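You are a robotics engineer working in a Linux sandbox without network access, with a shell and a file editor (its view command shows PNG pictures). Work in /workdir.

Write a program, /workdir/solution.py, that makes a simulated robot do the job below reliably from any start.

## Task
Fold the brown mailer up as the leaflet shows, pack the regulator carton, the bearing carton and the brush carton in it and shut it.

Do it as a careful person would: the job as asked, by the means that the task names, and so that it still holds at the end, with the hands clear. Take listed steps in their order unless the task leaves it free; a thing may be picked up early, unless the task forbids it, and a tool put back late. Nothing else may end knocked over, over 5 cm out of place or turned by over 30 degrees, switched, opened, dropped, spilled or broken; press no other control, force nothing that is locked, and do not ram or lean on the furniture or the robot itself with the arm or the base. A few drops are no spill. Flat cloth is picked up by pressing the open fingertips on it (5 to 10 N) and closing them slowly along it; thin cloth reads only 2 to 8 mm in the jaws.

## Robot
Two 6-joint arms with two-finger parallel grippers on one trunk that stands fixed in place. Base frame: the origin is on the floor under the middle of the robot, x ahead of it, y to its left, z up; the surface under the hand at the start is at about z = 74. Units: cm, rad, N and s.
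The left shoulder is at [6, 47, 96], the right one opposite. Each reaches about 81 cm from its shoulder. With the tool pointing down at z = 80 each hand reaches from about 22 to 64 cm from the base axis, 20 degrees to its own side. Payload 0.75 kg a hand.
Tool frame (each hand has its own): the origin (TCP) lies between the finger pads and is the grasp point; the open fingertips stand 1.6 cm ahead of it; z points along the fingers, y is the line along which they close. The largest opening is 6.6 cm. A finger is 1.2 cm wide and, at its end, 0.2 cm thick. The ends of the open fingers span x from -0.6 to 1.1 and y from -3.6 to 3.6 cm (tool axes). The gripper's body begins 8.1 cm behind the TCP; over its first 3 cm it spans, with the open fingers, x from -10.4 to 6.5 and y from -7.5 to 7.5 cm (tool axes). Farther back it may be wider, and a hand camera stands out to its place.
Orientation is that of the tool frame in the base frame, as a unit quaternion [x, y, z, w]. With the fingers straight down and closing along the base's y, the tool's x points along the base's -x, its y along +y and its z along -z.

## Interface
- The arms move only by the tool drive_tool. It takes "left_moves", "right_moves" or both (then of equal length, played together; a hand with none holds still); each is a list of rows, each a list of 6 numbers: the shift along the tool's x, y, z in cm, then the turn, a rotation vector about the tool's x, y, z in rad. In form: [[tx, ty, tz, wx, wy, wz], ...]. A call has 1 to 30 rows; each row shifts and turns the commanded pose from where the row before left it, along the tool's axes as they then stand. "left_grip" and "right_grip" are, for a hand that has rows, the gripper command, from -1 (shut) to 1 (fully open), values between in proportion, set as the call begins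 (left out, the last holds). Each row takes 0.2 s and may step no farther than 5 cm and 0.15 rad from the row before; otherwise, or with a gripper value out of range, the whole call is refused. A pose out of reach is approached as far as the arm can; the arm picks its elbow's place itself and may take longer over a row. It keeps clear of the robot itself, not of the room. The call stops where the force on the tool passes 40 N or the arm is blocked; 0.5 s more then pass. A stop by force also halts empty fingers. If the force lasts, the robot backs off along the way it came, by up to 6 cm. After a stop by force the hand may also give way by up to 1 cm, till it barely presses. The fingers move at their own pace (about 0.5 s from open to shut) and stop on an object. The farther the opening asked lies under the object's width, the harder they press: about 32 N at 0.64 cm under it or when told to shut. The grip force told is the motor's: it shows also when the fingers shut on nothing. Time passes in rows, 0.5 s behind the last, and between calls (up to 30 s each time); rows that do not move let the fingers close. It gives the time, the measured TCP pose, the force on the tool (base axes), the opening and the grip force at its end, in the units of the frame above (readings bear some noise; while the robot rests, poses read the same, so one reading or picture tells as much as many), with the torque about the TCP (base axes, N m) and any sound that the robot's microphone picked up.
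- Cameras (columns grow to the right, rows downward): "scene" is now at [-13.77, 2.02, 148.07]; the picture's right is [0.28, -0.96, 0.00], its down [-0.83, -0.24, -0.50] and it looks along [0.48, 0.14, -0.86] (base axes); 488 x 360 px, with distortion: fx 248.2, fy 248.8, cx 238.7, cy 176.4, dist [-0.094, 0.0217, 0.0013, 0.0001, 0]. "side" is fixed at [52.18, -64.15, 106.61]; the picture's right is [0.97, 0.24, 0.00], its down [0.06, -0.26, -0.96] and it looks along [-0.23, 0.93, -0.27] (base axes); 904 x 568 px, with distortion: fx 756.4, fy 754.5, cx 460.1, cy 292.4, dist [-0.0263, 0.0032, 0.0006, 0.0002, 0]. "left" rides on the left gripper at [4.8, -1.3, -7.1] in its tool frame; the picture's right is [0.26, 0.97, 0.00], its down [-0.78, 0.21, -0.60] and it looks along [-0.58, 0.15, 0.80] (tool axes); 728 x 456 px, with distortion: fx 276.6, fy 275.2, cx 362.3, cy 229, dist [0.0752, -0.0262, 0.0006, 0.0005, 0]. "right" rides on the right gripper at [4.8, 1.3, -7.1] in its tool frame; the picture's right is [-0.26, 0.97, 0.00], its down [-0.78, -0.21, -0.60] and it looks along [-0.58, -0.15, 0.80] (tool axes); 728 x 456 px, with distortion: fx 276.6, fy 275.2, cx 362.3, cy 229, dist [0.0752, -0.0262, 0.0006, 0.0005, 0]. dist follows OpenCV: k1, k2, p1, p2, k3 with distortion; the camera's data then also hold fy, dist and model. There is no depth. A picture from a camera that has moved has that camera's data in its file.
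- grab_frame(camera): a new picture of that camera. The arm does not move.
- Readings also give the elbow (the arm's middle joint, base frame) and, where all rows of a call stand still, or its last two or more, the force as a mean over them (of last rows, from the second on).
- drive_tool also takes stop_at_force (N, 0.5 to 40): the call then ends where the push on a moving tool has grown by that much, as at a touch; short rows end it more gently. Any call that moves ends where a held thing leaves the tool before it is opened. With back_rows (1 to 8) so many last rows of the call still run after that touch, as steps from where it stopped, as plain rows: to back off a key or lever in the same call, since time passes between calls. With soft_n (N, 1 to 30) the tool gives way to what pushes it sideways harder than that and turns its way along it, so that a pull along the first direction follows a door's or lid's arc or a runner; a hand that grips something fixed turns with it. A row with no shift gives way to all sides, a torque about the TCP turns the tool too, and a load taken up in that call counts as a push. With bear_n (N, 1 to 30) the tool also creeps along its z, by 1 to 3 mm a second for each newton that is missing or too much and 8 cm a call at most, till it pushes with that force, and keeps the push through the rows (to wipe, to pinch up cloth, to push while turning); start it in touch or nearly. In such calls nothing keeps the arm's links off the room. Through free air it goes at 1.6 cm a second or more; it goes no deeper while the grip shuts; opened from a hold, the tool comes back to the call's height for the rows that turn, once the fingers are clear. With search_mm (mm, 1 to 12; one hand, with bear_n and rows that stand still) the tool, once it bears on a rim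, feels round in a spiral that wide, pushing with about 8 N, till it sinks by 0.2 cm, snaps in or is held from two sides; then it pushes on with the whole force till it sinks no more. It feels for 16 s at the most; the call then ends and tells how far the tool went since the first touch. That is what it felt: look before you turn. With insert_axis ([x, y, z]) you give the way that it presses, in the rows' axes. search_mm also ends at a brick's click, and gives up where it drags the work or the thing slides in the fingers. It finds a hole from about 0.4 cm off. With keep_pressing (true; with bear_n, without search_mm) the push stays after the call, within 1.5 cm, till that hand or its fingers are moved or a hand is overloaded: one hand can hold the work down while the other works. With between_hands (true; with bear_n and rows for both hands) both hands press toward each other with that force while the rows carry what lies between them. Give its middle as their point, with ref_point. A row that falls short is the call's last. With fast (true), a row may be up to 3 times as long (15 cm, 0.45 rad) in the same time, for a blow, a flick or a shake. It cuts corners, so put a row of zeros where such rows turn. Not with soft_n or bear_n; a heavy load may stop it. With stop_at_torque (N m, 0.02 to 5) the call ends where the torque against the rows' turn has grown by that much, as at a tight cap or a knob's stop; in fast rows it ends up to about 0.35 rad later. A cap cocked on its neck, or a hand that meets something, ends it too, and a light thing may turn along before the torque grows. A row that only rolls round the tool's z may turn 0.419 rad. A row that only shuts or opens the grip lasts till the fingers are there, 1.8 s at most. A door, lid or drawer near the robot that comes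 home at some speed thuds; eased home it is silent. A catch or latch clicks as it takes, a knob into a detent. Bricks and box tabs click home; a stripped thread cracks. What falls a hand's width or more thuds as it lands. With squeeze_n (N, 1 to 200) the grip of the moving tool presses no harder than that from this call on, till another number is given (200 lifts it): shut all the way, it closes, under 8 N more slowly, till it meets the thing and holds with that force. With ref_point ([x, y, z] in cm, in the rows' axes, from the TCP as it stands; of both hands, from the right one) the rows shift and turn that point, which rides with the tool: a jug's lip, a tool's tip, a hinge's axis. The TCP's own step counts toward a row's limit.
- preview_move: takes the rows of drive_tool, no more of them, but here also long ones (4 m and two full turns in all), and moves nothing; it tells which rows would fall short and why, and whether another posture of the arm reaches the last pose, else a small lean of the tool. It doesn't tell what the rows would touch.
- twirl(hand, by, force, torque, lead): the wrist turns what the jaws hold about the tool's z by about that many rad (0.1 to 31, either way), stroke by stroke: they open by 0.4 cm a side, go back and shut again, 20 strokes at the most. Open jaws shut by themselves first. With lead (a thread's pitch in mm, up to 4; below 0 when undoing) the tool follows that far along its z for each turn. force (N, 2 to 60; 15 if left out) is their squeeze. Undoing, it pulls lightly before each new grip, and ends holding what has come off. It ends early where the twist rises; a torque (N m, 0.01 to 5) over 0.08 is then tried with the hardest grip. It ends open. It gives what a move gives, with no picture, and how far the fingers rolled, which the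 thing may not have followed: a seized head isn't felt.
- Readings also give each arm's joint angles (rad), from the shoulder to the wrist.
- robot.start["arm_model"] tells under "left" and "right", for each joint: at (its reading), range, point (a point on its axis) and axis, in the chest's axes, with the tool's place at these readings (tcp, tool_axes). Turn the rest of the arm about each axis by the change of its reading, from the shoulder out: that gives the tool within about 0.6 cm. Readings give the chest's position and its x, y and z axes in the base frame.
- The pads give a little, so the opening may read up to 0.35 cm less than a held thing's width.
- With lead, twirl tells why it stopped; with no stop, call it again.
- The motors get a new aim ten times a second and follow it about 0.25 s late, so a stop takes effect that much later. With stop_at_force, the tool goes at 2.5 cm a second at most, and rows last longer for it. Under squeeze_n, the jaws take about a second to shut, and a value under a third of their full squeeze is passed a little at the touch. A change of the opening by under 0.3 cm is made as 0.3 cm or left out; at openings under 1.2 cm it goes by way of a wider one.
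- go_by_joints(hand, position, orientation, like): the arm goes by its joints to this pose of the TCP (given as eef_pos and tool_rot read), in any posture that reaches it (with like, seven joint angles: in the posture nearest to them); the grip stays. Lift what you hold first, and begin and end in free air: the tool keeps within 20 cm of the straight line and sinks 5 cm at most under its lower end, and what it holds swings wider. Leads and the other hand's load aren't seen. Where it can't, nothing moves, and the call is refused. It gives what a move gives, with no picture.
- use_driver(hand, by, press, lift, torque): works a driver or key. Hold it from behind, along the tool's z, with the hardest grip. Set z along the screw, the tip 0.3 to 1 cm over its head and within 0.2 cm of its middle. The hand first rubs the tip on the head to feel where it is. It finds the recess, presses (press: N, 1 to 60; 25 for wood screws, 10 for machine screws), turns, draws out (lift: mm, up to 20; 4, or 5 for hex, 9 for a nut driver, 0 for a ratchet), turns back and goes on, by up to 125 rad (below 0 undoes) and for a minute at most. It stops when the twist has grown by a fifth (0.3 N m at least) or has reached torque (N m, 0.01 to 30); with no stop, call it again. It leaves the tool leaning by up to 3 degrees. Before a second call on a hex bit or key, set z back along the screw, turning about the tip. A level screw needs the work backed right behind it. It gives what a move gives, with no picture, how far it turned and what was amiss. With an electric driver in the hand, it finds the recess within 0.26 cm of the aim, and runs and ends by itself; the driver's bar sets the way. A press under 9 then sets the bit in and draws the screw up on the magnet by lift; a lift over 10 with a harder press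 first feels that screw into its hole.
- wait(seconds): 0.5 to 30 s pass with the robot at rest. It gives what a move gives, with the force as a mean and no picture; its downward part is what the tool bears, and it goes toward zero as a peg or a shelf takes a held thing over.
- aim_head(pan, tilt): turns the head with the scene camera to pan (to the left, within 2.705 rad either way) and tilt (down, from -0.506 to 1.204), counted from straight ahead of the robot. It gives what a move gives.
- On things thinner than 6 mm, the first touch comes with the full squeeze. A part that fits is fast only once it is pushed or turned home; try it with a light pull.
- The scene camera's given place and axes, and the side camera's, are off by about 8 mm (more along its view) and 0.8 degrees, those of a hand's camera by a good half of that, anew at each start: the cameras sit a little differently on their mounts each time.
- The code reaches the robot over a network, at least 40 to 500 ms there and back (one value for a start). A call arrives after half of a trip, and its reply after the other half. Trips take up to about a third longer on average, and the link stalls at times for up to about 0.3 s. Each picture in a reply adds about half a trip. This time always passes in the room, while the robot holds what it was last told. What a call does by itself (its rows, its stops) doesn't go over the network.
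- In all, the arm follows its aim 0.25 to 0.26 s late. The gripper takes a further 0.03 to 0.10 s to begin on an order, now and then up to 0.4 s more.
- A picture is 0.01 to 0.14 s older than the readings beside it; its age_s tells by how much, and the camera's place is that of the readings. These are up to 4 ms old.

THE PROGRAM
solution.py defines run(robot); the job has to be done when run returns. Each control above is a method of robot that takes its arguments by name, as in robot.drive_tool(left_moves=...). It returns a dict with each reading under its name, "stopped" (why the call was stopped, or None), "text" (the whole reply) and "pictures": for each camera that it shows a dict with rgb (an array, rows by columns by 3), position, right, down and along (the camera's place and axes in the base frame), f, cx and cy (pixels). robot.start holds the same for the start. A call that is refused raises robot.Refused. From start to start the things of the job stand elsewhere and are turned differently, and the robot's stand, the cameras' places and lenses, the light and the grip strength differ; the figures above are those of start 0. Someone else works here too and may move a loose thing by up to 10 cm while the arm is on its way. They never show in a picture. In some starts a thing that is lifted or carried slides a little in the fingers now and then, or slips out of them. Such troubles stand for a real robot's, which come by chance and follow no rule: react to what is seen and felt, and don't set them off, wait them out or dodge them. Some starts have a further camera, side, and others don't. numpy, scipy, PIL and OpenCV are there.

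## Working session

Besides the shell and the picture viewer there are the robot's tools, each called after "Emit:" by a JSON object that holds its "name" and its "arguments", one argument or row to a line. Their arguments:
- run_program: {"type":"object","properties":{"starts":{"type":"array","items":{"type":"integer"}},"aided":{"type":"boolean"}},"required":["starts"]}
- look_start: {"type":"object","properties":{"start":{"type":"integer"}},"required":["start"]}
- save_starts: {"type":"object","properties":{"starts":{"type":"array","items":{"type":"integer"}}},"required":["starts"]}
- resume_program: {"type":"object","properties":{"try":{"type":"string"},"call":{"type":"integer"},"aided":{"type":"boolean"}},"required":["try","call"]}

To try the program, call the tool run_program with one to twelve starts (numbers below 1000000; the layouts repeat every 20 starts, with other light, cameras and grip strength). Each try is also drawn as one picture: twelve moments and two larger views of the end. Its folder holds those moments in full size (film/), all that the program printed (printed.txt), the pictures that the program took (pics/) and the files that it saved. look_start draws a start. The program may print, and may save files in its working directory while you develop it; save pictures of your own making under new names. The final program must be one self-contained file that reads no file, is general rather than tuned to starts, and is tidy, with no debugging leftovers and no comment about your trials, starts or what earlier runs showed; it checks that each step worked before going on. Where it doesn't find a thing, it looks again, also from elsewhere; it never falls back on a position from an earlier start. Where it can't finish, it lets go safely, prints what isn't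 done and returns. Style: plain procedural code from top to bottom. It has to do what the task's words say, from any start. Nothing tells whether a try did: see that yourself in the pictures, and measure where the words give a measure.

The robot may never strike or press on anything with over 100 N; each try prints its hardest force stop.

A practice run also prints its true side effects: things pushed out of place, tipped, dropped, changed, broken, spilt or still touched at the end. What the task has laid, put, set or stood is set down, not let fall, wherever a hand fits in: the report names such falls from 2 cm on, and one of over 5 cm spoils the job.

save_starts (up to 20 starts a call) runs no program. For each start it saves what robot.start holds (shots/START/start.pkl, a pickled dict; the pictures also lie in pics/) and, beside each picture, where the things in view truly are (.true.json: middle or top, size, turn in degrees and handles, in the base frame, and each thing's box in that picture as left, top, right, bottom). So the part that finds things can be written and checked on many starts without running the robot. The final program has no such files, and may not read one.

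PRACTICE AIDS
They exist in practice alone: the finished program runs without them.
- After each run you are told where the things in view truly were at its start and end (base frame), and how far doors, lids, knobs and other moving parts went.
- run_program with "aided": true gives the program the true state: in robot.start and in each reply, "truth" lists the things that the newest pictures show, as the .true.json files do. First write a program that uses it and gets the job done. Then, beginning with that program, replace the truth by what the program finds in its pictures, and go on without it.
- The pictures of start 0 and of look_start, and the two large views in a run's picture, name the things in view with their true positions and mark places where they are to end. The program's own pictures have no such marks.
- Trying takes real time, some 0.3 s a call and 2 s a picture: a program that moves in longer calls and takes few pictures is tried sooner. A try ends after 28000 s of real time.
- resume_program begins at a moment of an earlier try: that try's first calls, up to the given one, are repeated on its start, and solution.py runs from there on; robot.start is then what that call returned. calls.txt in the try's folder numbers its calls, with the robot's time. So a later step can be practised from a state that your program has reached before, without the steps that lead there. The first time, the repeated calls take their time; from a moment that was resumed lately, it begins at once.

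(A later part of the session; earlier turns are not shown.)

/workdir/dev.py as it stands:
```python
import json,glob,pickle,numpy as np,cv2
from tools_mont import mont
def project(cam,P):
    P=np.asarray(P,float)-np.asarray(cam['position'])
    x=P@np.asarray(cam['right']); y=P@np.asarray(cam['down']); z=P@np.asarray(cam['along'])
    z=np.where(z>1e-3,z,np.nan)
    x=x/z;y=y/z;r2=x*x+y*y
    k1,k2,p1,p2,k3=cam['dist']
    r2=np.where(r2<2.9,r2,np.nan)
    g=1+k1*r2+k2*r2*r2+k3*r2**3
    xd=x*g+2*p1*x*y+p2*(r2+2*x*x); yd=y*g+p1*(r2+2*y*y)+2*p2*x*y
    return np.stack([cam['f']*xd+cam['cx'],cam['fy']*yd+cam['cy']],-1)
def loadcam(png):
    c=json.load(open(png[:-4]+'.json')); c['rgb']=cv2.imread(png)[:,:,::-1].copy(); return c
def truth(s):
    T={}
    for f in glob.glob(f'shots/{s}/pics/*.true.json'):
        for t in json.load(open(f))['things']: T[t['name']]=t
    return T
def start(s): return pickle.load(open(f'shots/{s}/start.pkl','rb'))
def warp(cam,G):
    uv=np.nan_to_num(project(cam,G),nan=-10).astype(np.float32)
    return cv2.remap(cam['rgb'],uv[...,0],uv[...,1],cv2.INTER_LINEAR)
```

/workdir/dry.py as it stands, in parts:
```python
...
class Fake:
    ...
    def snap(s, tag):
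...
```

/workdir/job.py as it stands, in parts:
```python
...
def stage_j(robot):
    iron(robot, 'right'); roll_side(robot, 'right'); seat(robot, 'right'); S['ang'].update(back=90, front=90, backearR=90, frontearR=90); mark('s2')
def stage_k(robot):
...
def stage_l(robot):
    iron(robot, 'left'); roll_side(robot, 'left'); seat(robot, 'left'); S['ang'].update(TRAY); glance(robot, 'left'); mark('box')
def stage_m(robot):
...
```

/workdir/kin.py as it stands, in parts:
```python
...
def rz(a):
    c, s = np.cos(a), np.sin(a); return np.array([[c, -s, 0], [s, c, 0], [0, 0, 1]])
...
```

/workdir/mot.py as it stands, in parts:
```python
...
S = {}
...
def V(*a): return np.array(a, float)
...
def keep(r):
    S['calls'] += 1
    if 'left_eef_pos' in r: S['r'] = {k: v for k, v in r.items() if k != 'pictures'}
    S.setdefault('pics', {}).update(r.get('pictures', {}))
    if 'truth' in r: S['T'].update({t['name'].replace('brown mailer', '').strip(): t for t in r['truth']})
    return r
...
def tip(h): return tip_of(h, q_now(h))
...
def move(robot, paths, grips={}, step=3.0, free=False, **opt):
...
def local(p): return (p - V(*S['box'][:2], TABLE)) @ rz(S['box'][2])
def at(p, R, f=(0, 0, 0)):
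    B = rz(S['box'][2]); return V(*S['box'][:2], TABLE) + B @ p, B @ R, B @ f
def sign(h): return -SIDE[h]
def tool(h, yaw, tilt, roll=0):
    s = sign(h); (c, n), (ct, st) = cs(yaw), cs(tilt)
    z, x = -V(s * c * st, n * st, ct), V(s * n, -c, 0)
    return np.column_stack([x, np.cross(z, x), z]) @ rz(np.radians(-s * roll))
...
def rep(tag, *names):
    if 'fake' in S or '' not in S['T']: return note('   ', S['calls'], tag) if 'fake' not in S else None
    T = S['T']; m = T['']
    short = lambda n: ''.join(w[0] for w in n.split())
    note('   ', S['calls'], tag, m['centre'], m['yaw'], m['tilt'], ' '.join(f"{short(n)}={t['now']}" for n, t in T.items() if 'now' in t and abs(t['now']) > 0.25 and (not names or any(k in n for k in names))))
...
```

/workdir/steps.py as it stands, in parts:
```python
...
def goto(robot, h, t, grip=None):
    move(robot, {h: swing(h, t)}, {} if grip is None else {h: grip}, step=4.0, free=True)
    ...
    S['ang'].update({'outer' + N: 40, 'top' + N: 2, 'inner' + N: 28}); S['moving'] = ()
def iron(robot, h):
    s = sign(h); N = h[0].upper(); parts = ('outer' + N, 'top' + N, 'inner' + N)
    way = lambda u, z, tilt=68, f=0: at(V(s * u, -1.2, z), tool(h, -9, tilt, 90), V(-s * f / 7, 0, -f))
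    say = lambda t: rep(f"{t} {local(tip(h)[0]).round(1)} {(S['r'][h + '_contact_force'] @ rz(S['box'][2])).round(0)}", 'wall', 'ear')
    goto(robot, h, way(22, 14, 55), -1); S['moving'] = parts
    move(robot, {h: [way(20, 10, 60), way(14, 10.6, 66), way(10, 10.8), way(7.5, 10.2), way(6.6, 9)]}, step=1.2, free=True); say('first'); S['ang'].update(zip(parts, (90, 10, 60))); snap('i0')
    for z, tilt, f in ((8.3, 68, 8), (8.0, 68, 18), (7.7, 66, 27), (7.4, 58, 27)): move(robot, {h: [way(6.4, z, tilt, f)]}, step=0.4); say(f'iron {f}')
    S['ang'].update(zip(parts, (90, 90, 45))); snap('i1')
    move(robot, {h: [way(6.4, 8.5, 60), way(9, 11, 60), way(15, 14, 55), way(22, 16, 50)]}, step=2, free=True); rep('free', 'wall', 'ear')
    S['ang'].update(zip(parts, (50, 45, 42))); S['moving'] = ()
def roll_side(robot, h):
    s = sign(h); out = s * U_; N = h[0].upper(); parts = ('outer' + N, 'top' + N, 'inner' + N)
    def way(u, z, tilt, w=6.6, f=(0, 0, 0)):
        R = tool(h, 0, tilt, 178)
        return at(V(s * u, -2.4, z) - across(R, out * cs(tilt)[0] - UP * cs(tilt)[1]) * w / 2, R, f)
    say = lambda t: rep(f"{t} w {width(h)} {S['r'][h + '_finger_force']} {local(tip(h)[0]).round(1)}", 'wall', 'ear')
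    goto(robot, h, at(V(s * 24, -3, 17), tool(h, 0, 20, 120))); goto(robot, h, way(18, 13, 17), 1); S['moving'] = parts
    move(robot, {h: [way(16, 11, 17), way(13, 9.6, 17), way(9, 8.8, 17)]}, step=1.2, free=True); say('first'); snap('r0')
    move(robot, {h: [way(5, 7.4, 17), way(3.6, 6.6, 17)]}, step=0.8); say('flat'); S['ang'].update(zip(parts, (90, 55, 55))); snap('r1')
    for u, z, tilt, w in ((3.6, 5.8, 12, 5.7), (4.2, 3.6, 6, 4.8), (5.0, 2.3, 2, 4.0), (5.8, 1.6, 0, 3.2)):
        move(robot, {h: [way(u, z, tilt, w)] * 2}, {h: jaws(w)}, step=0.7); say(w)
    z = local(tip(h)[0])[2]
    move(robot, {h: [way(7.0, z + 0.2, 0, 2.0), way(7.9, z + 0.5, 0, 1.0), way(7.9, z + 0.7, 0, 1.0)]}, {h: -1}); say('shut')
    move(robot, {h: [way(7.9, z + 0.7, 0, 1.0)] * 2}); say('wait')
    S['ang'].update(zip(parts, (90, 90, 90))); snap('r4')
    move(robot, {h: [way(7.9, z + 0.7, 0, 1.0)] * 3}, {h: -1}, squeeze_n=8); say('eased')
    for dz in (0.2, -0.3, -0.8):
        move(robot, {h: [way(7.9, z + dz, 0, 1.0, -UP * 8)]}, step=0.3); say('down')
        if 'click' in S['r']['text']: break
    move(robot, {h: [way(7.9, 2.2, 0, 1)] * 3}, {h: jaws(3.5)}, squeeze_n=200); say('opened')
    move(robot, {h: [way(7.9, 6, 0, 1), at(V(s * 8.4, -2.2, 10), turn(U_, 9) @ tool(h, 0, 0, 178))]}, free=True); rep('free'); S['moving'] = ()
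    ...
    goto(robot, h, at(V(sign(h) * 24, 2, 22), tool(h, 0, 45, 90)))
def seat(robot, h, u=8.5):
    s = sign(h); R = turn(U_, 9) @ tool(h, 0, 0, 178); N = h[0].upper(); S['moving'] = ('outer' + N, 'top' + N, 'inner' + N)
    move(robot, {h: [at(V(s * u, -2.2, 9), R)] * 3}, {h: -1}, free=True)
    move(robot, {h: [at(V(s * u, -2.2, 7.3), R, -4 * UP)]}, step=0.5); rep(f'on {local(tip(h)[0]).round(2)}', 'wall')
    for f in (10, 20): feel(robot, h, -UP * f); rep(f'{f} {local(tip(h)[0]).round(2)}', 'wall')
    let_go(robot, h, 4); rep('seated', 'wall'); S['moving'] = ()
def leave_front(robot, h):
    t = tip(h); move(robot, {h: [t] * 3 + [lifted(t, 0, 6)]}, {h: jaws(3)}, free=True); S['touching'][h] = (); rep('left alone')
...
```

Emit:
{"name": "resume_program", "arguments": {
  "try": "051_start10",
  "call": 212,
  "aided": true
}}

```text
start 10: the program ran to its end; ended at 615 s after 92 calls; force stops 0; side effects: mailer front is still touched; picture: runs/056_start10/film.png
truly, at the start (base frame, cm): brown mailer middle [35.5, 1.3, 74.1], turned -93.0 degrees; regulator carton middle [36.8, -30.8, 75.0], turned 1.0 degrees; brown mailer inside top [35.9, 1.3, 74.3], turned -93.0 degrees; bearing carton middle [62.8, -21.8, 74.8], turned 87.0 degrees; brush carton middle [48.1, -28.0, 74.8], turned 67.0 degrees; brown mailer front wall middle [26.4, 1.7, 74.1], turned to -0.0 degrees (shut 90.0, open 0.0); brown mailer back wall middle [44.6, 0.9, 74.1], turned to -0.0 degrees (shut 90.0, open 0.0); brown mailer right outer wall middle [34.9, -10.9, 74.1], turned to -0.0 degrees (shut 90.0, open 0.0); brown mailer left outer wall middle [36.0, 13.6, 74.1], turned to -0.0 degrees (shut 90.0, open 0.0); large heat sink middle [39.2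, -43.3, 75.4], turned -84.0 degrees; brown mailer right front ear middle [26.0, -9.3, 74.1], turned to -0.0 degrees (shut 90.0, open 0.0); brown mailer right back ear middle [43.9, -10.1, 74.1], turned to 0.0 degrees (shut 90.0, open 0.0); brown mailer left front ear middle [27.0, 12.7, 74.1], turned to -0.0 degrees (shut 90.0, open 0.0); lead frame middle [49.9, -44.6, 74.4], turned -98.0 degrees; brown mailer left back ear middle [44.9, 11.9, 74.1], turned to 0.0 degrees (shut 90.0, open 0.0); brown mailer right wall top middle [34.8, -14.7, 74.1], turned to 0.0 degrees (shut 90.0, open 0.0)
truly, at the end (base frame, cm): brown mailer middle [39.1, 8.2, 74.2], turned -88.0 degrees; regulator carton middle [36.8, -30.8, 75.0], turned 1.0 degrees; brown mailer inside top [39.5, 8.2, 74.3], turned -88.0 degrees; bearing carton middle [62.8, -21.8, 74.8], turned 87.0 degrees; brush carton middle [48.1, -28.0, 74.8], turned 67.0 degrees; brown mailer right front ear middle [36.3, -0.5, 77.4], turned to 87.2 degrees (shut 90.0, open 0.0); brown mailer front wall middle [33.5, 8.0, 77.6], turned to 90.6 degrees (shut 90.0, open 0.0); brown mailer right inner wall middle [39.5, -2.2, 81.4], turned to 76.2 degrees (shut 90.0, open 0.0); brown mailer right outer wall middle [39.5, -2.9, 76.8], turned to 48.7 degrees (shut 90.0, open 0.0); brown mailer right wall top middle [39.6, -5.3, 79.7], turned to 30.8 degrees (shut 90.0, open 0.0); brown mailer right back ear middle [42.7, -0.4, 77.6], turned to 84.5 degrees (shut 90.0, open 0.0); brown mailer back wall middle [44.9, 8.4, 77.6], turned to 87.8 degrees (shut 90.0, open 0.0); brown mailer right lid wing middle [45.5, -1.9, 86.5], turned to -0.1 degrees (shut 90.0, open 0.0); brown mailer lid middle [45.2, 8.4, 86.6], turned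 to 0.2 degrees (shut 90.0, open 0.0); brown mailer left wall top middle [38.7, 21.7, 79.6], turned to 33.0 degrees (shut 90.0, open 0.0); brown mailer left lid wing middle [44.9, 18.6, 86.5], turned to -0.8 degrees (shut 90.0, open 0.0)
truly, parts that move: brown mailer front wall turns from 90 (shut) to 0 (open) degrees: -0 at the start, -0 to 91.2 on the way, 90.6 at the end; brown mailer back wall turns from 90 (shut) to 0 (open) degrees: -0 at the start, -0 to 89.4 on the way, 87.8 at the end; brown mailer right outer wall turns from 90 (shut) to 0 (open) degrees: -0 at the start, -0 to 90.5 on the way, 48.7 at the end; brown mailer left outer wall turns from 90 (shut) to 0 (open) degrees: -0 at the start, -0.1 to 90.4 on the way, 48.1 at the end; brown mailer right front ear turns from 90 (shut) to 0 (open) degrees: -0 at the start, -0 to 90 on the way, 87.2 at the end; brown mailer right back ear turns from 90 (shut) to 0 (open) degrees: 0 at the start, 0 to 105.2 on the way, 84.5 at the end; brown mailer left front ear turns from 90 (shut) to 0 (open) degrees: -0 at the start, -0 to 90.2 on the way, 86.9 at the end; brown mailer left back ear turns from 90 (shut) to 0 (open) degrees: 0 at the start, 0 to 133.1 on the way, 84.5 at the end
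```

```bash
cd /workdir && python lg.py 056 "e4:box"
```

```text
resumed /workdir/runs/051_start10/mark_e4.pkl
 view 33 right n119/0.4 back=64.1 innerR=20.0 [39.48 7.33 -90.19] err [-0.32 -0.67 -0.19]
 218 scooped @39.9,8.1,74.2 -89/0 fw=89 bw=64 rfe=87 rbe=81 lfe=83 lbe=87 rwt=8 riw=36 liw=14 tf=12
 219 pinch 0.2 [16.3 -0.8 4.6] @39.7,8.0,74.2 -90/0 rwt=11 riw=77
 220 90 @39.6,7.9,74.2 -91/0 row=86 rbe=87 rwt=-3 riw=9
 222 free row=39 rbe=81 rwt=1 riw=34
 225 pushed bw=89 l=3
 226 free 
MARK rb 227 t 468.3
 229 first [6.5 -0.7 9.5] [3. -2. 3.] row=88 rbe=89 rwt=9 riw=62
 230 iron 8 [6.1 -1.6 7.7] [0. -1. 4.] bw=86 row=68 rbe=86 rwt=12 riw=104
 231 iron 18 [5.8 -2.1 7.6] [1. -1. 17.] 
232 r aim [6.4 -1.2 7.7] err [-0.91 -1.36 -0.15] F [-1. -1. 24.] w 0.0
 232 iron 27 [5.5 -2.6 7.6] [-1. -1. 24.] rwt=9 riw=108
233 r aim [6.4 -1.2 7.4] err [-1.01 -1.29 0.1] F [-1. -2. 23.] w 0.0
 233 iron 27 [5.4 -2.5 7.5] [-1. -2. 23.] 
 234 free rwt=2 riw=60
 237 first w 6.57 0.1 [12.2 -2.3 8.] row=58 rwt=5 riw=86
 238 flat w 6.58 0.1 [6.9 -2.3 5.7] row=90 rbe=90 riw=96
 239 5.7 w 5.69 0.1 [6.6 -2.3 5.3] rwt=8 riw=104
 240 4.8 w 4.79 0.1 [6.5 -2.4 3.5] row=87 riw=124
 241 4.0 w 4.0 0.3 [6.9 -2.5 2.4] row=90 riw=138
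242 r aim [7.4 -2.46 1.6] err [-0.29 0.01 0.52] F [-3. 2. 3.] w 3.17 stopped in row 3 (right hand): the held thing left the tool; the commanded pose is now the measured one
 242 3.2 w 3.17 2.1 [7.1 -2.4 2.1] rfe=90 rwt=19
 243 shut w 0.84 22.6 [8.5 -3. 2.1] @39.3,7.6,74.2 -91/0 rwt=55 riw=124
 244 wait w 0.82 22.6 [8.6 -3. 2.1] rwt=58
 245 eased w 0.85 9.4 [8.6 -3. 2.1] riw=120
 246 down w 0.85 8.6 [8.5 -2.8 2.] 
 247 down w 0.89 9.9 [8.4 -2.8 1.8] 
 248 down w 0.89 7.3 [8.5 -2.6 1.2] 
 249 opened w 3.51 0.7 [8.6 -2.7 1.5] rwt=50
 250 free row=51 rfe=87 rbe=82 rwt=33 riw=76
 252 on [8.61 -2.2 7.71] riw=82
 253 10 [8.58 -2.41 7.6] 
 254 20 [8.78 -2.69 7.18] @39.4,7.7,74.2 -92/0 
 255 seated @39.4,7.7,74.2 -91/0 riw=76
MARK s2 255 t 513.8
 view 34 right n39/0.1 [38.96 6.65 -91.33] err [-0.44 -1.05 -0.33]
260 r aim [5. -5.65 4.8] err [-0.95 -0.01 1.56] F [4. -3. 12.] w 5.96
261 r aim [5. -5.65 4.8] err [-0.97 0.33 1.34] F [0. -1. 14.] w 0.23
 261 held 0.23 @39.4,7.9,74.2 -90/0 rwt=27 riw=81
 262 pressed 
 263 left alone 
 view 35 left n114/0.4 innerL=13.0 [39.17 8.01 -91.32] err [-0.23 0.11 -1.32]
 270 scooped liw=38 lwt=9
 271 pinch 0.2 [-15.9 -0.8 5.] liw=86 lwt=3
 272 90 low=79 lfe=89 riw=78 liw=20 lwt=-2
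 274 free low=37 lfe=86 liw=43 lwt=1
MARK s3 274 t 560.3
 276 first [-6.5 -0.6 9.] [-2. -3. 5.] low=71 liw=89 lwt=10
 277 iron 8 [-6.3 -1.2 8.1] [-2. -1. 8.] low=63 lbe=99 liw=106
 278 iron 18 [-5.8 -1.8 7.9] [1. 0. 18.] low=70 lbe=117
279 l aim [-6.4 -1.2 7.7] err [0.92 -1.09 0.04] F [3. -1. 23.] w 0.0
 279 iron 27 [-5.5 -2.3 7.7] [3. -1. 23.] low=73 lbe=128
280 l aim [-6.4 -1.2 7.4] err [1.1 -1.14 0.2] F [4. -1. 24.] w 0.0
 280 iron 27 [-5.3 -2.3 7.6] [4. -1. 24.] lbe=133
 281 free rbe=85 rwt=30 liw=60
 284 first w 6.58 0.1 [-12.1 -2.2 8.] low=52 lbe=88 liw=90 lwt=6
 285 flat w 6.58 0.0 [-6.8 -2.5 5.6] low=78 lfe=89 liw=105 lwt=8
 286 5.7 w 5.69 0.0 [-6.5 -2.5 5.2] liw=111
 287 4.8 w 4.8 0.5 [-6.4 -2.4 3.4] low=88 liw=127
 288 4.0 w 4.0 0.0 [-6.9 -2.5 2.4] low=90 liw=140
 289 3.2 w 3.04 0.8 [-6.9 -2.5 2.] lbe=90 liw=137 lwt=20
 290 shut w 0.82 26.0 [-8.1 -3.1 1.8] @39.1,8.2,74.2 -88/0 liw=123 lwt=57
 291 wait w 0.82 26.5 [-8.1 -3.1 1.8] 
 292 eased w 0.89 9.5 [-8.2 -3.2 1.8] row=49
 293 down w 0.89 9.3 [-8.2 -3.1 1.7] liw=120 lwt=60
 294 down w 0.92 9.5 [-8.2 -3.1 1.5] 
 295 down w 0.89 6.7 [-8.2 -3. 0.9] 
 296 opened w 3.51 0.8 [-8.7 -2.8 1.7] lwt=50
 297 free low=51 lbe=88 liw=77 lwt=33
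 299 on [-8.67 -2.32 7.18] liw=86
 300 10 [-8.79 -2.37 7.13] low=49
 301 20 [-8.82 -2.39 7.09] 
 302 seated liw=77
 view 36 left n48/0.2 [38.97 7.94 -87.76] err [-0.13 -0.26 0.24]
MARK box 304 t 614.9
```

```bash
cd /workdir && python - <<'E'
s=open('steps.py').read()
a=s.index("def iron"); b=s.index("def roll_side")
new='''def iron(robot, h):
    s = sign(h); N = h[0].upper(); parts = ('outer' + N, 'top' + N, 'inner' + N)
    def way(u, z, tilt=88, f=0):
        R = tool(h, -9, tilt, 90)
        return at(V(s * u, -1.2, z) - R @ V(1.7, 0, -2.4), R, f * V(-s * (tilt - 58) / 110, 0, -1))
    say = lambda t: rep(f"{t} {local(tip(h)[0]).round(1)} {(S['r'][h + '_contact_force'] @ rz(S['box'][2])).round(0)}", 'wall', 'ear')
    goto(robot, h, way(24, 13, 70), -1); S['moving'] = parts
    move(robot, {h: [way(22, 8.5, 82), way(16, 9), way(12, 9.3), way(9.2, 8.9)]}, step=1.2, free=True); say('first'); S['ang'].update(zip(parts, (90, 10, 55))); snap('i0')
    for u, z, tilt, f in ((8.7, 7.9, 88, 6), (8.6, 7.6, 88, 16), (8.5, 7.3, 86, 26), (8.5, 7.2, 70, 26), (8.5, 7.2, 56, 26)): move(robot, {h: [way(u, z, tilt, f)]}, step=0.4); say(f'iron {f}')
    S['ang'].update(zip(parts, (90, 90, 45))); snap('i1')
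    move(robot, {h: [way(8.5, 8, 58), way(11, 10.5, 58), way(17, 13.5, 55), way(24, 15, 50)]}, step=2, free=True); rep('free', 'wall', 'ear')
    S['ang'].update(zip(parts, (50, 45, 42))); S['moving'] = ()
'''
open('steps.py','w').write(s[:a]+new+s[b:])
E
python dry.py 10 i0 i1 | tail -6; echo s2 > tmp/until
```

```text
   f push_ear<stage_g l:stand=-7.3 lb:wingL=-0.1 lb:tuck=0.3 l:table=0.4
   e2 push_ear<stage_h rb:wingR=-0.1 r:table=0.4
   s2 visit<glance rb:tuck=0.4
   s2 raise_side<stage_k lb:tuck=0.1
   s3 iron<stage_l lb:wingL=0.0
time 622 calls 308
```

View /workdir/tmp/d.png

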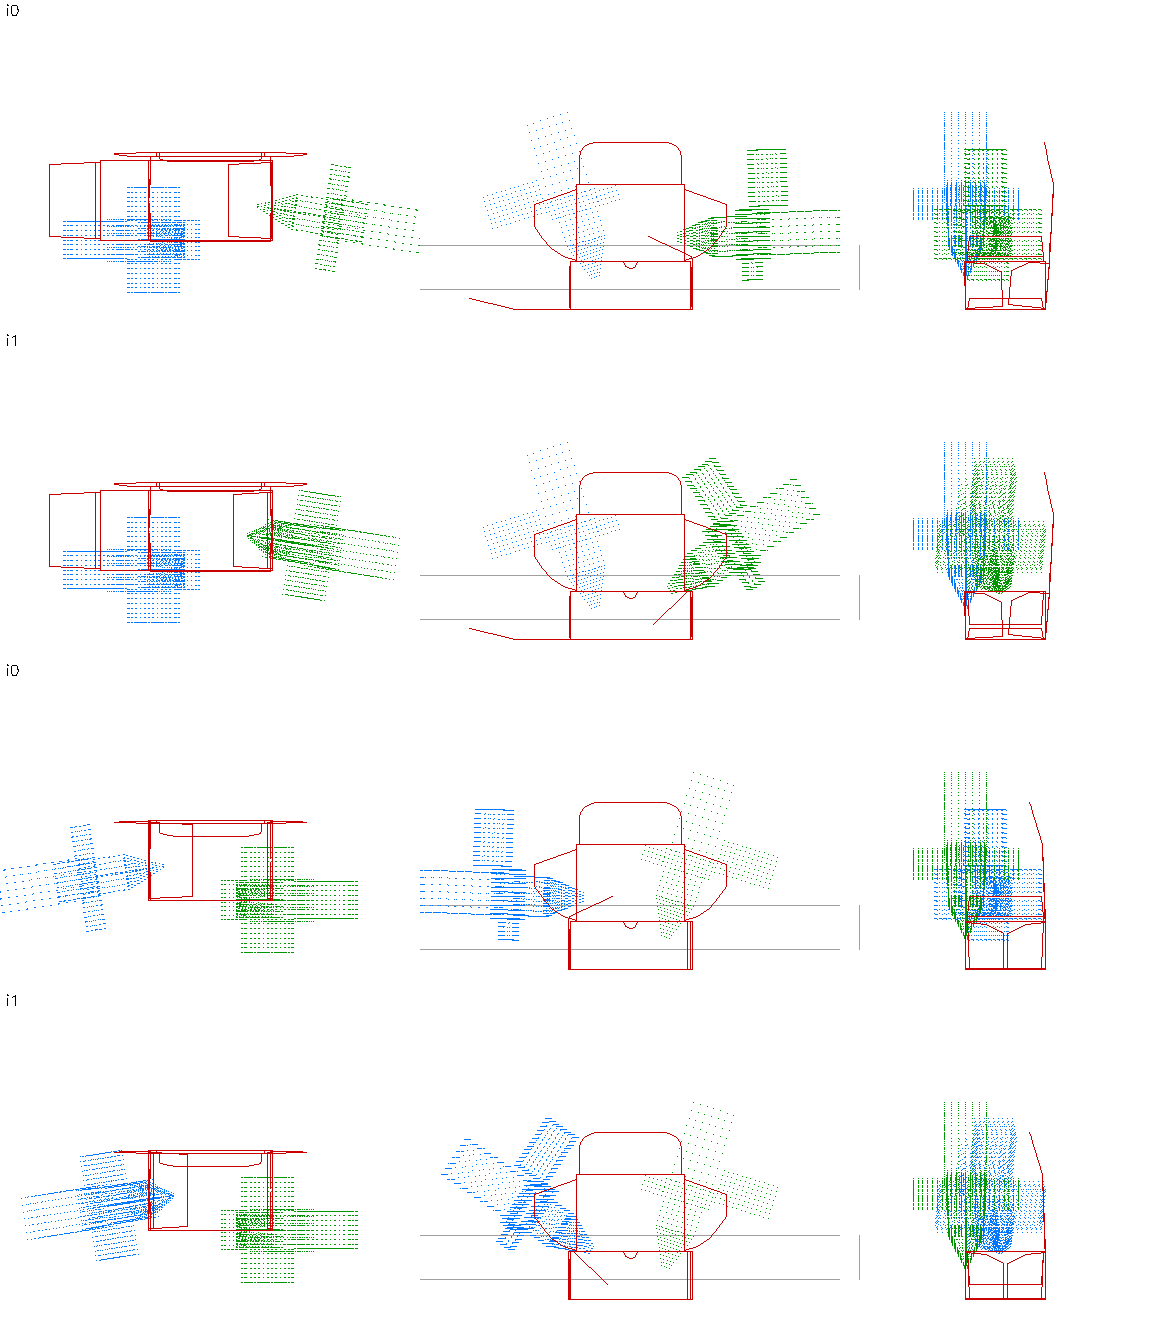

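Emit:
{"name": "resume_program", "arguments": {
  "try": "051_start10",
  "call": 212,
  "aided": true
}}

```text
start 10: the program ran to its end; ended at 514 s after 43 calls; force stops 0; side effects: mailer front is still touched; picture: runs/057_start10/film.png
truly, at the start (base frame, cm): brown mailer middle [35.5, 1.3, 74.1], turned -93.0 degrees; regulator carton middle [36.8, -30.8, 75.0], turned 1.0 degrees; brown mailer inside top [35.9, 1.3, 74.3], turned -93.0 degrees; bearing carton middle [62.8, -21.8, 74.8], turned 87.0 degrees; brush carton middle [48.1, -28.0, 74.8], turned 67.0 degrees; brown mailer front wall middle [26.4, 1.7, 74.1], turned to -0.0 degrees (shut 90.0, open 0.0); brown mailer back wall middle [44.6, 0.9, 74.1], turned to -0.0 degrees (shut 90.0, open 0.0); brown mailer right outer wall middle [34.9, -10.9, 74.1], turned to -0.0 degrees (shut 90.0, open 0.0); brown mailer left outer wall middle [36.0, 13.6, 74.1], turned to -0.0 degrees (shut 90.0, open 0.0); large heat sink middle [39.2, -43.3, 75.4], turned -84.0 degrees; brown mailer right front ear middle [26.0, -9.3, 74.1], turned to -0.0 degrees (shut 90.0, open 0.0); brown mailer right back ear middle [43.9, -10.1, 74.1], turned to 0.0 degrees (shut 90.0, open 0.0); brown mailer left front ear middle [27.0, 12.7, 74.1], turned to -0.0 degrees (shut 90.0, open 0.0); lead frame middle [49.9, -44.6, 74.4], turned -98.0 degrees; brown mailer left back ear middle [44.9, 11.9, 74.1], turned to 0.0 degrees (shut 90.0, open 0.0); brown mailer right wall top middle [34.8, -14.7, 74.1], turned to 0.0 degrees (shut 90.0, open 0.0)
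truly, at the end (base frame, cm): brown mailer middle [39.5, 8.0, 74.2], turned -91.0 degrees; regulator carton middle [36.8, -30.8, 75.0], turned 1.0 degrees; brown mailer inside top [39.9, 8.0, 74.3], turned -91.0 degrees; bearing carton middle [62.8, -21.8, 74.8], turned 87.0 degrees; brush carton middle [48.1, -28.0, 74.8], turned 67.0 degrees; brown mailer left front ear middle [36.6, 16.8, 77.4], turned to 83.3 degrees (shut 90.0, open 0.0); brown mailer front wall middle [33.8, 8.1, 77.6], turned to 90.3 degrees (shut 90.0, open 0.0); brown mailer right wall top middle [39.3, -0.6, 81.1], turned to 80.6 degrees (shut 90.0, open 0.0); brown mailer right lid wing middle [45.2, -2.4, 86.5], turned to -0.1 degrees (shut 90.0, open 0.0); brown mailer right front ear middle [36.2, -0.5, 77.4], turned to 89.5 degrees (shut 90.0, open 0.0); brown mailer right inner wall middle [39.3, -0.2, 77.8], turned to 98.7 degrees (shut 90.0, open 0.0); brown mailer right outer wall middle [39.3, -0.9, 77.6], turned to 89.7 degrees (shut 90.0, open 0.0); brown mailer left back ear middle [42.9, 16.5, 77.6], turned to 87.3 degrees (shut 90.0, open 0.0); brown mailer left outer wall middle [39.8, 20.3, 74.2], turned to 0.1 degrees (shut 90.0, open 0.0); brown mailer right back ear middle [42.5, -0.6, 77.6], turned to 89.5 degrees (shut 90.0, open 0.0); brown mailer lid middle [45.5, 7.8, 86.5], turned to 0.9 degrees (shut 90.0, open 0.0)
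truly, parts that move: brown mailer front wall turns from 90 (shut) to 0 (open) degrees: -0 at the start, -0 to 91 on the way, 90.3 at the end; brown mailer back wall turns from 90 (shut) to 0 (open) degrees: -0 at the start, -0 to 90 on the way, 88 at the end; brown mailer right outer wall turns from 90 (shut) to 0 (open) degrees: -0 at the start, -0 to 90.4 on the way, 89.7 at the end; brown mailer left outer wall turns from 90 (shut) to 0 (open) degrees: -0 at the start, -0 to 0.1 on the way, 0.1 at the end; brown mailer right front ear turns from 90 (shut) to 0 (open) degrees: -0 at the start, -0 to 90.1 on the way, 89.5 at the end; brown mailer right back ear turns from 90 (shut) to 0 (open) degrees: 0 at the start, 0 to 90.4 on the way, 89.5 at the end; brown mailer left front ear turns from 90 (shut) to 0 (open) degrees: -0 at the start, -0 to 83.4 on the way, 83.3 at the end; brown mailer left back ear turns from 90 (shut) to 0 (open) degrees: 0 at the start, 0 to 87.4 on the way, 87.3 at the end
```

```bash
cd /workdir && python lg.py 057 "rb:box"
```

```text
MARK rb 227 t 468.5
 229 first [6.8 -0.2 10.6] [2. -3. 3.] @39.7,8.2,74.2 -90/0 fw=90 bw=89 row=80 rfe=89 rbe=88 lfe=83 lbe=87 rwt=7 riw=58 liw=15
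 230 iron 6 [6.2 -1.1 9.] [2. -1. 6.] row=90 rwt=10 riw=70
 231 iron 16 [6. -1.1 8.9] [6. -2. 19.] rwt=20 riw=62
 232 iron 26 [5.7 -1.1 8.4] [1. 4. 19.] rwt=62 riw=38
 233 iron 26 [5.7 -1.1 7.5] [-1. 1. 22.] bw=85 row=86 rwt=91 riw=21
 234 iron 26 [5.6 -1.1 6.9] [-3. 0. 23.] riw=31
 235 free rwt=49 riw=37
 238 first w 6.58 0.1 [12.5 -2.4 7.8] row=52 rbe=83 rwt=53
 239 flat w 6.6 0.3 [6.7 -2.4 5.7] row=75 rbe=87 rwt=65 riw=47
 240 5.7 w 5.7 0.4 [6.3 -2.3 5.2] row=84
 241 4.8 w 4.81 0.5 [6.4 -2.4 3.5] row=87 rwt=75 riw=59
 242 4.0 w 3.84 1.1 [6.7 -2.3 2.5] rwt=85 riw=63
 243 3.2 w 3.24 0.6 [7. -2.3 1.9] @39.8,8.2,74.2 -89/0 rwt=90 riw=67
 244 shut w 0.82 26.1 [8.1 -2.6 1.9] @39.6,8.1,74.2 -90/0 row=90 rbe=90 rwt=69 riw=111
 245 wait w 0.82 26.2 [8.1 -2.6 1.9] @39.6,8.1,74.2 -91/0 
 246 eased w 0.89 9.4 [8.2 -2.9 2.] 
 247 down w 0.89 9.0 [8.2 -2.9 1.8] rwt=76 riw=105
248 r aim [8.4 -2.42 1.55] err [-0.18 -0.38 -0.39] F [-3. 0. 9.] w 0.92 heard: click, click
 248 down w 0.92 7.5 [8.2 -2.8 1.2] rwt=81 riw=99
 249 opened w 3.51 0.0 [8.7 -2.7 1.1] 
 250 free tf=12
 252 on [8.6 -2.07 7.64] 
 253 10 [8.7 -2.2 7.6] 
254 r aim [8.7 -2.2 7.6] err [0.51 -0.55 -1.01] F [-1. 0. 1.] w 0.0
 254 20 [9.21 -2.75 6.59] bw=88
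 255 seated 
MARK s2 255 t 514.1
```

```bash
cd /workdir && python - <<'E'
s=open('steps.py').read()
a=s.index("def seat"); b=s.index("def leave_front")
s=s[:a]+'''def lock_side(robot, h):
    S['clicks'] = 0; N = h[0].upper()
    for step in (iron, roll_side) * 3 + (iron,):
        step(robot, h)
        if S['clicks'] >= 2 or 'fake' in S and step is roll_side: return S['ang'].update({n + N: 90 for n in ('outer', 'top', 'inner', 'frontear', 'backear')})
    raise ValueError(f'the {h} wall does not lock')
'''+s[b:]
s=s.replace("((8.7, 7.9, 88, 6), (8.6, 7.6, 88, 16), (8.5, 7.3, 86, 26), (8.5, 7.2, 70, 26), (8.5, 7.2, 56, 26))","((8.7, 7.9, 88, 6), (8.5, 7.3, 86, 29), (8.5, 7.2, 70, 27), (8.5, 7.2, 60, 24))")
s=s.replace("if 'click' in S['r']['text']: break","if S['clicks'] >= 2: break")
open('steps.py','w').write(s)
j=open('job.py').read()
j=j.replace("iron(robot, 'right'); roll_side(robot, 'right'); seat(robot, 'right')","lock_side(robot, 'right')").replace("iron(robot, 'left'); roll_side(robot, 'left'); seat(robot, 'left')","lock_side(robot, 'left')")
open('job.py','w').write(j)
m=open('mot.py').read()
m=m.replace("    S['calls'] += 1\n","    S['calls'] += 1; S['clicks'] = S.get('clicks', 0) + r.get('text', '').count('click')\n")
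open('mot.py','w').write(m)
E
echo z > tmp/until; python dry.py 10 | tail -16
```

```text
   k0 carry_by_tuck<stage_d hands=0.2
   g0 rock<lift_edge lb:wingL=0.3
   g overfold_back<stage_e l:stand=-6.7
   d fold_over<fold_front lb:lid=-0.1 lb:tuck=-0.1 lb:wingR=0.1
   f goto<push_ear l:stand=-6.5
   f push_ear<stage_g l:stand=-7.3 lb:wingL=-0.1 lb:tuck=0.3 l:table=0.4
   e2 push_ear<stage_h rb:wingR=-0.1 r:table=0.4
   s2 visit<glance rb:tuck=0.4
   s2 raise_side<stage_k lb:tuck=0.1
   s3 iron<lock_side lb:wingL=0.0
   box haul<stage_m rb:lid=-0.1 rb:tuck=0.4 rb:wingR=-0.1
   m put<pack rb:tuck=-0.1 rb:lid=0.1
   m descend<put rb:lid=0.1 rb:tuck=-0.1
   t goto<fold_wing l:stand=0.4
   w2 dip_lid<stage_q r:table=-0.1
time 920 calls 456
```

Emit:
{"name": "resume_program", "arguments": {
  "try": "057_start10",
  "call": 255,
  "aided": true
}}

```text
start 10: the program ran to its end; ended at 920 s after 205 calls; force stops 0; side effects: none; picture: runs/058_start10/film.png
truly, at the start (base frame, cm): brown mailer middle [35.5, 1.3, 74.1], turned -93.0 degrees; regulator carton middle [36.8, -30.8, 75.0], turned 1.0 degrees; brown mailer inside top [35.9, 1.3, 74.3], turned -93.0 degrees; bearing carton middle [62.8, -21.8, 74.8], turned 87.0 degrees; brush carton middle [48.1, -28.0, 74.8], turned 67.0 degrees; brown mailer front wall middle [26.4, 1.7, 74.1], turned to -0.0 degrees (shut 90.0, open 0.0); brown mailer back wall middle [44.6, 0.9, 74.1], turned to -0.0 degrees (shut 90.0, open 0.0); brown mailer right outer wall middle [34.9, -10.9, 74.1], turned to -0.0 degrees (shut 90.0, open 0.0); brown mailer left outer wall middle [36.0, 13.6, 74.1], turned to -0.0 degrees (shut 90.0, open 0.0); large heat sink middle [39.2, -43.3, 75.4],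 turned -84.0 degrees; brown mailer right front ear middle [26.0, -9.3, 74.1], turned to -0.0 degrees (shut 90.0, open 0.0); brown mailer right back ear middle [43.9, -10.1, 74.1], turned to 0.0 degrees (shut 90.0, open 0.0); brown mailer left front ear middle [27.0, 12.7, 74.1], turned to -0.0 degrees (shut 90.0, open 0.0); lead frame middle [49.9, -44.6, 74.4], turned -98.0 degrees; brown mailer left back ear middle [44.9, 11.9, 74.1], turned to 0.0 degrees (shut 90.0, open 0.0); brown mailer right wall top middle [34.8, -14.7, 74.1], turned to 0.0 degrees (shut 90.0, open 0.0)
truly, at the end (base frame, cm): brown mailer middle [33.2, 2.3, 74.1], turned -90.0 degrees; regulator carton middle [33.2, 4.6, 75.3], turned -179.0 degrees; brown mailer inside top [33.6, 2.3, 74.3], turned -90.0 degrees; bearing carton middle [31.4, 5.0, 77.1], turned 0.0 degrees; brush carton middle [32.2, -1.1, 75.1], turned 1.0 degrees; brown mailer right wall top middle [33.2, -6.2, 81.1], turned to 80.5 degrees (shut 90.0, open 0.0); brown mailer left wall top middle [33.3, 10.8, 81.1], turned to 79.6 degrees (shut 90.0, open 0.0); brown mailer right outer wall middle [33.2, -6.6, 77.6], turned to 89.7 degrees (shut 90.0, open 0.0); brown mailer right front ear middle [30.0, -6.2, 77.5], turned to 89.5 degrees (shut 90.0, open 0.0); brown mailer right inner wall middle [33.2, -5.8, 77.8], turned to 98.9 degrees (shut 90.0, open 0.0); brown mailer right lid wing middle [33.4, -5.3, 78.3], turned to 92.4 degrees (shut 90.0, open 0.0); brown mailer left outer wall middle [33.3, 11.1, 77.6], turned to 89.7 degrees (shut 90.0, open 0.0); brown mailer left front ear middle [30.1, 10.8, 77.5], turned to 89.5 degrees (shut 90.0, open 0.0); brown mailer left inner wall middle [33.3, 10.4, 77.8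], turned to 99.7 degrees (shut 90.0, open 0.0); brown mailer left lid wing middle [33.4, 9.9, 78.3], turned to 91.1 degrees (shut 90.0, open 0.0); brown mailer right back ear middle [36.3, -6.2, 77.4], turned to 89.5 degrees (shut 90.0, open 0.0)
truly, parts that move: brown mailer front wall turns from 90 (shut) to 0 (open) degrees: -0 at the start, -0 to 91 on the way, 89.3 at the end; brown mailer back wall turns from 90 (shut) to 0 (open) degrees: -0 at the start, -0 to 90.7 on the way, 90.7 at the end; brown mailer right outer wall turns from 90 (shut) to 0 (open) degrees: -0 at the start, -0 to 90.4 on the way, 89.7 at the end; brown mailer left outer wall turns from 90 (shut) to 0 (open) degrees: -0 at the start, -0.1 to 90.4 on the way, 89.7 at the end; brown mailer right front ear turns from 90 (shut) to 0 (open) degrees: -0 at the start, -0 to 90.1 on the way, 89.5 at the end; brown mailer right back ear turns from 90 (shut) to 0 (open) degrees: 0 at the start, 0 to 90.4 on the way, 89.5 at the end; brown mailer left front ear turns from 90 (shut) to 0 (open) degrees: -0 at the start, -0 to 90.2 on the way, 89.5 at the end; brown mailer left back ear turns from 90 (shut) to 0 (open) degrees: 0 at the start, 0 to 90.8 on the way, 89.5 at the end
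```

```bash
cd /workdir && python lg.py 058
```

```text
resumed /workdir/runs/057_start10/mark_s2.pkl
 view 34 right n113/0.4 [39.14 7.22 -91.69] err [-0.36 -0.78 -0.69]
 261 held 0.24 @39.4,7.9,74.2 -92/0 fw=90 bw=88 row=90 rfe=90 rbe=90 lfe=83 lbe=87 rwt=81 riw=99 liw=15 tf=12
 262 pressed 
 263 left alone 
 view 35 left n161/0.5 innerL=11.9 [39.12 8.06 -92.76] err [-0.28 0.06 -0.76]
 270 scooped liw=39 lwt=9
 271 pinch 0.2 [-16. -0.8 4.9] liw=86 lwt=3
 272 90 @39.4,8.0,74.1 -91/0 low=82 lfe=89 liw=16 lwt=-3
 274 free low=38 lfe=86 liw=42 lwt=1
MARK s3 274 t 562.0
 276 first [-6.8 -0.4 10.6] [-2. -2. 3.] low=77 lfe=89 liw=67 lwt=6
 277 iron 6 [-6.1 -1.1 9.2] [-0. -3. 5.] low=90 liw=73
 278 iron 29 [-5.6 -1.1 8.4] [-2. 5. 26.] liw=43 lwt=86
 279 iron 27 [-5.5 -1.1 7.6] [6. 8. 20.] low=87 liw=26 lwt=91
 280 iron 24 [-5.5 -1.1 7.2] [3. 1. 18.] lwt=88
 281 free liw=43 lwt=48
 284 first w 6.58 0.1 [-12.1 -2.2 8.] low=51 lwt=52
 285 flat w 6.6 0.1 [-6.9 -2.2 5.7] low=72 liw=60 lwt=55
 286 5.7 w 5.71 0.4 [-6.7 -2.2 5.4] low=78 liw=66 lwt=52
 287 4.8 w 4.83 0.1 [-6.6 -2.3 3.4] low=86 liw=72 lwt=66
 288 4.0 w 3.83 0.3 [-6.9 -2.4 2.4] lwt=79
 289 3.2 w 3.23 0.8 [-7.3 -2.4 1.8] low=89 liw=76 lwt=85
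 290 shut w 0.82 26.4 [-8.3 -3.1 1.8] @39.1,8.4,74.2 -89/0 liw=108 lwt=72
 291 wait w 0.82 26.0 [-8.3 -3.1 1.8] 
 292 eased w 0.89 8.7 [-8.3 -3.1 1.8] 
 293 down w 0.89 9.3 [-8.3 -2.8 1.7] liw=105 lwt=75
 294 down w 0.92 7.0 [-8.3 -2.8 1.2] liw=101 lwt=79
295 l aim [-8.4 -2.42 0.98] err [0.13 -0.36 -0.18] F [2. -1. 10.] w 0.92 heard: click, click
 295 down w 0.92 7.8 [-8.3 -2.8 0.8] 
 296 opened w 3.52 0.0 [-8.8 -2.6 1.7] 
 297 free 
 view 36 left n150/0.5 [38.89 8.26 -89.84] err [-0.31 -0.04 -0.84]
MARK box 299 t 611.5
 302 carried @33.2,2.2,74.2 -90/0 
 303 left alone 
 view 37 right n63/0.2 [32.84 1.7 -90.7] err [-0.36 -0.5 -0.7]
 view 38 left n94/0.3 [32.88 2.13 -90.81] err [-0.32 -0.07 -0.81]
MARK m 308 t 629.2
 view 39 right regulator [35.94 -31.27 179.93] 0.7 true ([36.8, -30.8, 75.0], 1.0)
 pick regulator miss [-0.25 -0.2 -0.15] w 5.12 (hand, right) (lean, 0) (mount, -1) (tilt, 0)
 put regulator [0.21 0.21 -0.01] 5.12 [0.9, 2.1, 0.0]
 327 packed regulator 
 view 40 right bearing [62.11 -22.4 86.26] 0.75 true ([62.8, -21.8, 74.8], 87.0)
 pick bearing miss [-0.04 -0.07 -0.14] w 4.63 (hand, right) (lean, 0) (mount, -1) (tilt, -8)
 to [58. -24.5 -156.61]
 put bearing [0.2 -0.09 0.07] 4.63 [-0.3, -0.6, 0.2]
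 view 41 right bearing [58.13 -24.75 23.3] 0.79 true ([58.8, -24.1, 74.8], -156.0)
 pick bearing miss [-0.34 -0.11 -0.38] w 4.5 (hand, right) (lean, 0) (mount, -1) (tilt, 0)
 put bearing [-0.04 0.04 -0.1] 4.5 [0.5, 0.7, 4.5]
 363 packed bearing 
 view 42 right brush [47.34 -28.55 66.63] 0.65 true ([48.1, -28.0, 74.8], 67.0)
 pick brush miss [0.05 0.02 0.08] w 3.49 (hand, right) (lean, 0) (mount, -1) (tilt, 0)
 put brush [-0.17 0.14 -0.18] 3.49 [-0.3, 0.6, 0.9]
 382 packed brush 
MARK n 382 t 774.7
 view 43 right n65/0.2 [32.89 1.62 -90.87] err [-0.31 -0.58 -0.87]
 view 44 left n115/0.4 [32.81 2.15 -90.98] err [-0.39 -0.05 -0.98]
 392 tuck 0.2 tf=15
 393 90 @33.1,2.3,74.1 -91/0 l=4 tf=89
 394 120 llw=-16 tf=119
 395 45 llw=-3 tf=47
MARK t 395 t 805.2
 399 30 w 6.55 0.1 [12.4 7.5 13.3] l=1 rlw=20
 400 75 w 6.58 0.0 [9.7 5.3 13.2] rlw=66
 401 118 w 6.6 0.1 [6.1 5.4 13.5] rlw=119
 402 122 w 4.9 0.1 [6. 4.5 13.1] 
 403 135 w 3.9 0.4 [5. 4.6 13.4] rlw=134
 404 147 w 3.01 0.3 [4.2 4.7 13.4] rlw=147
 405 squeezed w 0.81 18.1 [3.6 5.6 13.4] rlw=172
 406 back w 6.58 0.0 [9.4 4.5 13.2] rlw=92
 411 tuck 0.2 
 412 left tuck 
 417 30 w 6.55 0.1 [-12.4 7.4 13.4] llw=24
 418 75 w 6.58 0.2 [-9.6 4.7 13.4] llw=68
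 419 118 w 6.6 0.3 [-5.9 4.8 13.5] llw=113
 420 122 w 4.9 0.2 [-5.9 4.3 13.3] 
 421 135 w 3.9 0.4 [-4.9 4.4 13.6] llw=130
 422 147 w 3.01 0.1 [-4.1 4.6 13.6] llw=143
 423 squeezed w 0.89 2.3 [-3.3 5.4 13.5] @33.1,2.3,74.1 -90/0 llw=172
 424 back w 6.57 0.1 [-9.3 4.3 13.4] llw=91
MARK w2 425 t 867.7
 426 16 [4.1, 4.3, 0.7] l=14
 427 32 [1.4, 2.9, 3.0] l=31
 428 50 [1.5, 3.0, 2.3] l=49
 429 66 [0.0, -2.8, 4.1] l=65
 430 30 [-0.9, -3.3, 0.2] l=32
 431 left tuck 
 434 [-10.5 -1. 9.] miss [-0. -0. -0.] F [-1.7, 1.3, 1.7] 
 435 [-8.6 -0.8 8.2] miss [0.2 -0.2 0.1] F [-2.2, 2.0, 1.4] 
 436 [-8.3 -0.9 8.] miss [-0. -0.1 -0.] F [-2.7, 1.8, 4.5] 
 438 rim [-8.14 -0.84 8.] 
MARK bs 438 t 888.8
 441 [-0.1 -1.3 17.9] miss [0.1 0. 0.3] F [0.0, -0.3, 1.9] 
 442 [0.1 -1.4 17.2] miss [-0.1 -0.3 -0.1] F [0.6, -0.3, 2.0] 
 443 [0.1 -1.8 16.1] miss [-0.1 0.1 -0.1] F [0.0, 0.5, 2.8] tf=59
 444 [-0.2 -1.9 14.7] miss [0.2 0.1 0.] F [-0.9, -0.2, 3.0] l=38 tf=77
 445 [-0.2 -1.9 13.5] miss [0.2 0.3 0.] F [-1.3, -1.0, 3.7] l=42 tf=93
 446 [-0.2 -1.8 12.7] miss [0.2 0.3 -0.2] F [-2.1, 0.0, 3.9] l=45 tf=101
 447 [-0.2 -1.9 11.6] miss [0.2 0.2 0.] F [-0.5, 1.1, 4.2] l=52 tf=109
 448 [-0.1 -2.2 10.4] miss [0.1 0.1 0.2] F [-0.5, 5.2, 1.4] l=60 tf=112
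 449 [0.1 -2.7 9.7] miss [-0.1 0.1 -0.1] F [-0.8, 6.2, 0.9] l=66
 450 [0.1 -3.1 8.5] miss [-0.1 -0. -0.1] F [-2.7, -0.7, 2.5] l=72
 451 up l=69 tf=104
 452 open 
 453 80 [0.4, 1.6, 2.8] l=80 tf=98
 454 87 [1.0, 1.1, 3.4] l=88 tf=92
 455 92 [-0.3, -1.4, 6.8] l=91 tf=88
 456 pressed [0. -4.8 7.] [0.1, -1.6, 20.7] 
 457 free 
 460 end bw=91
MARK z 460 t 919.8
```

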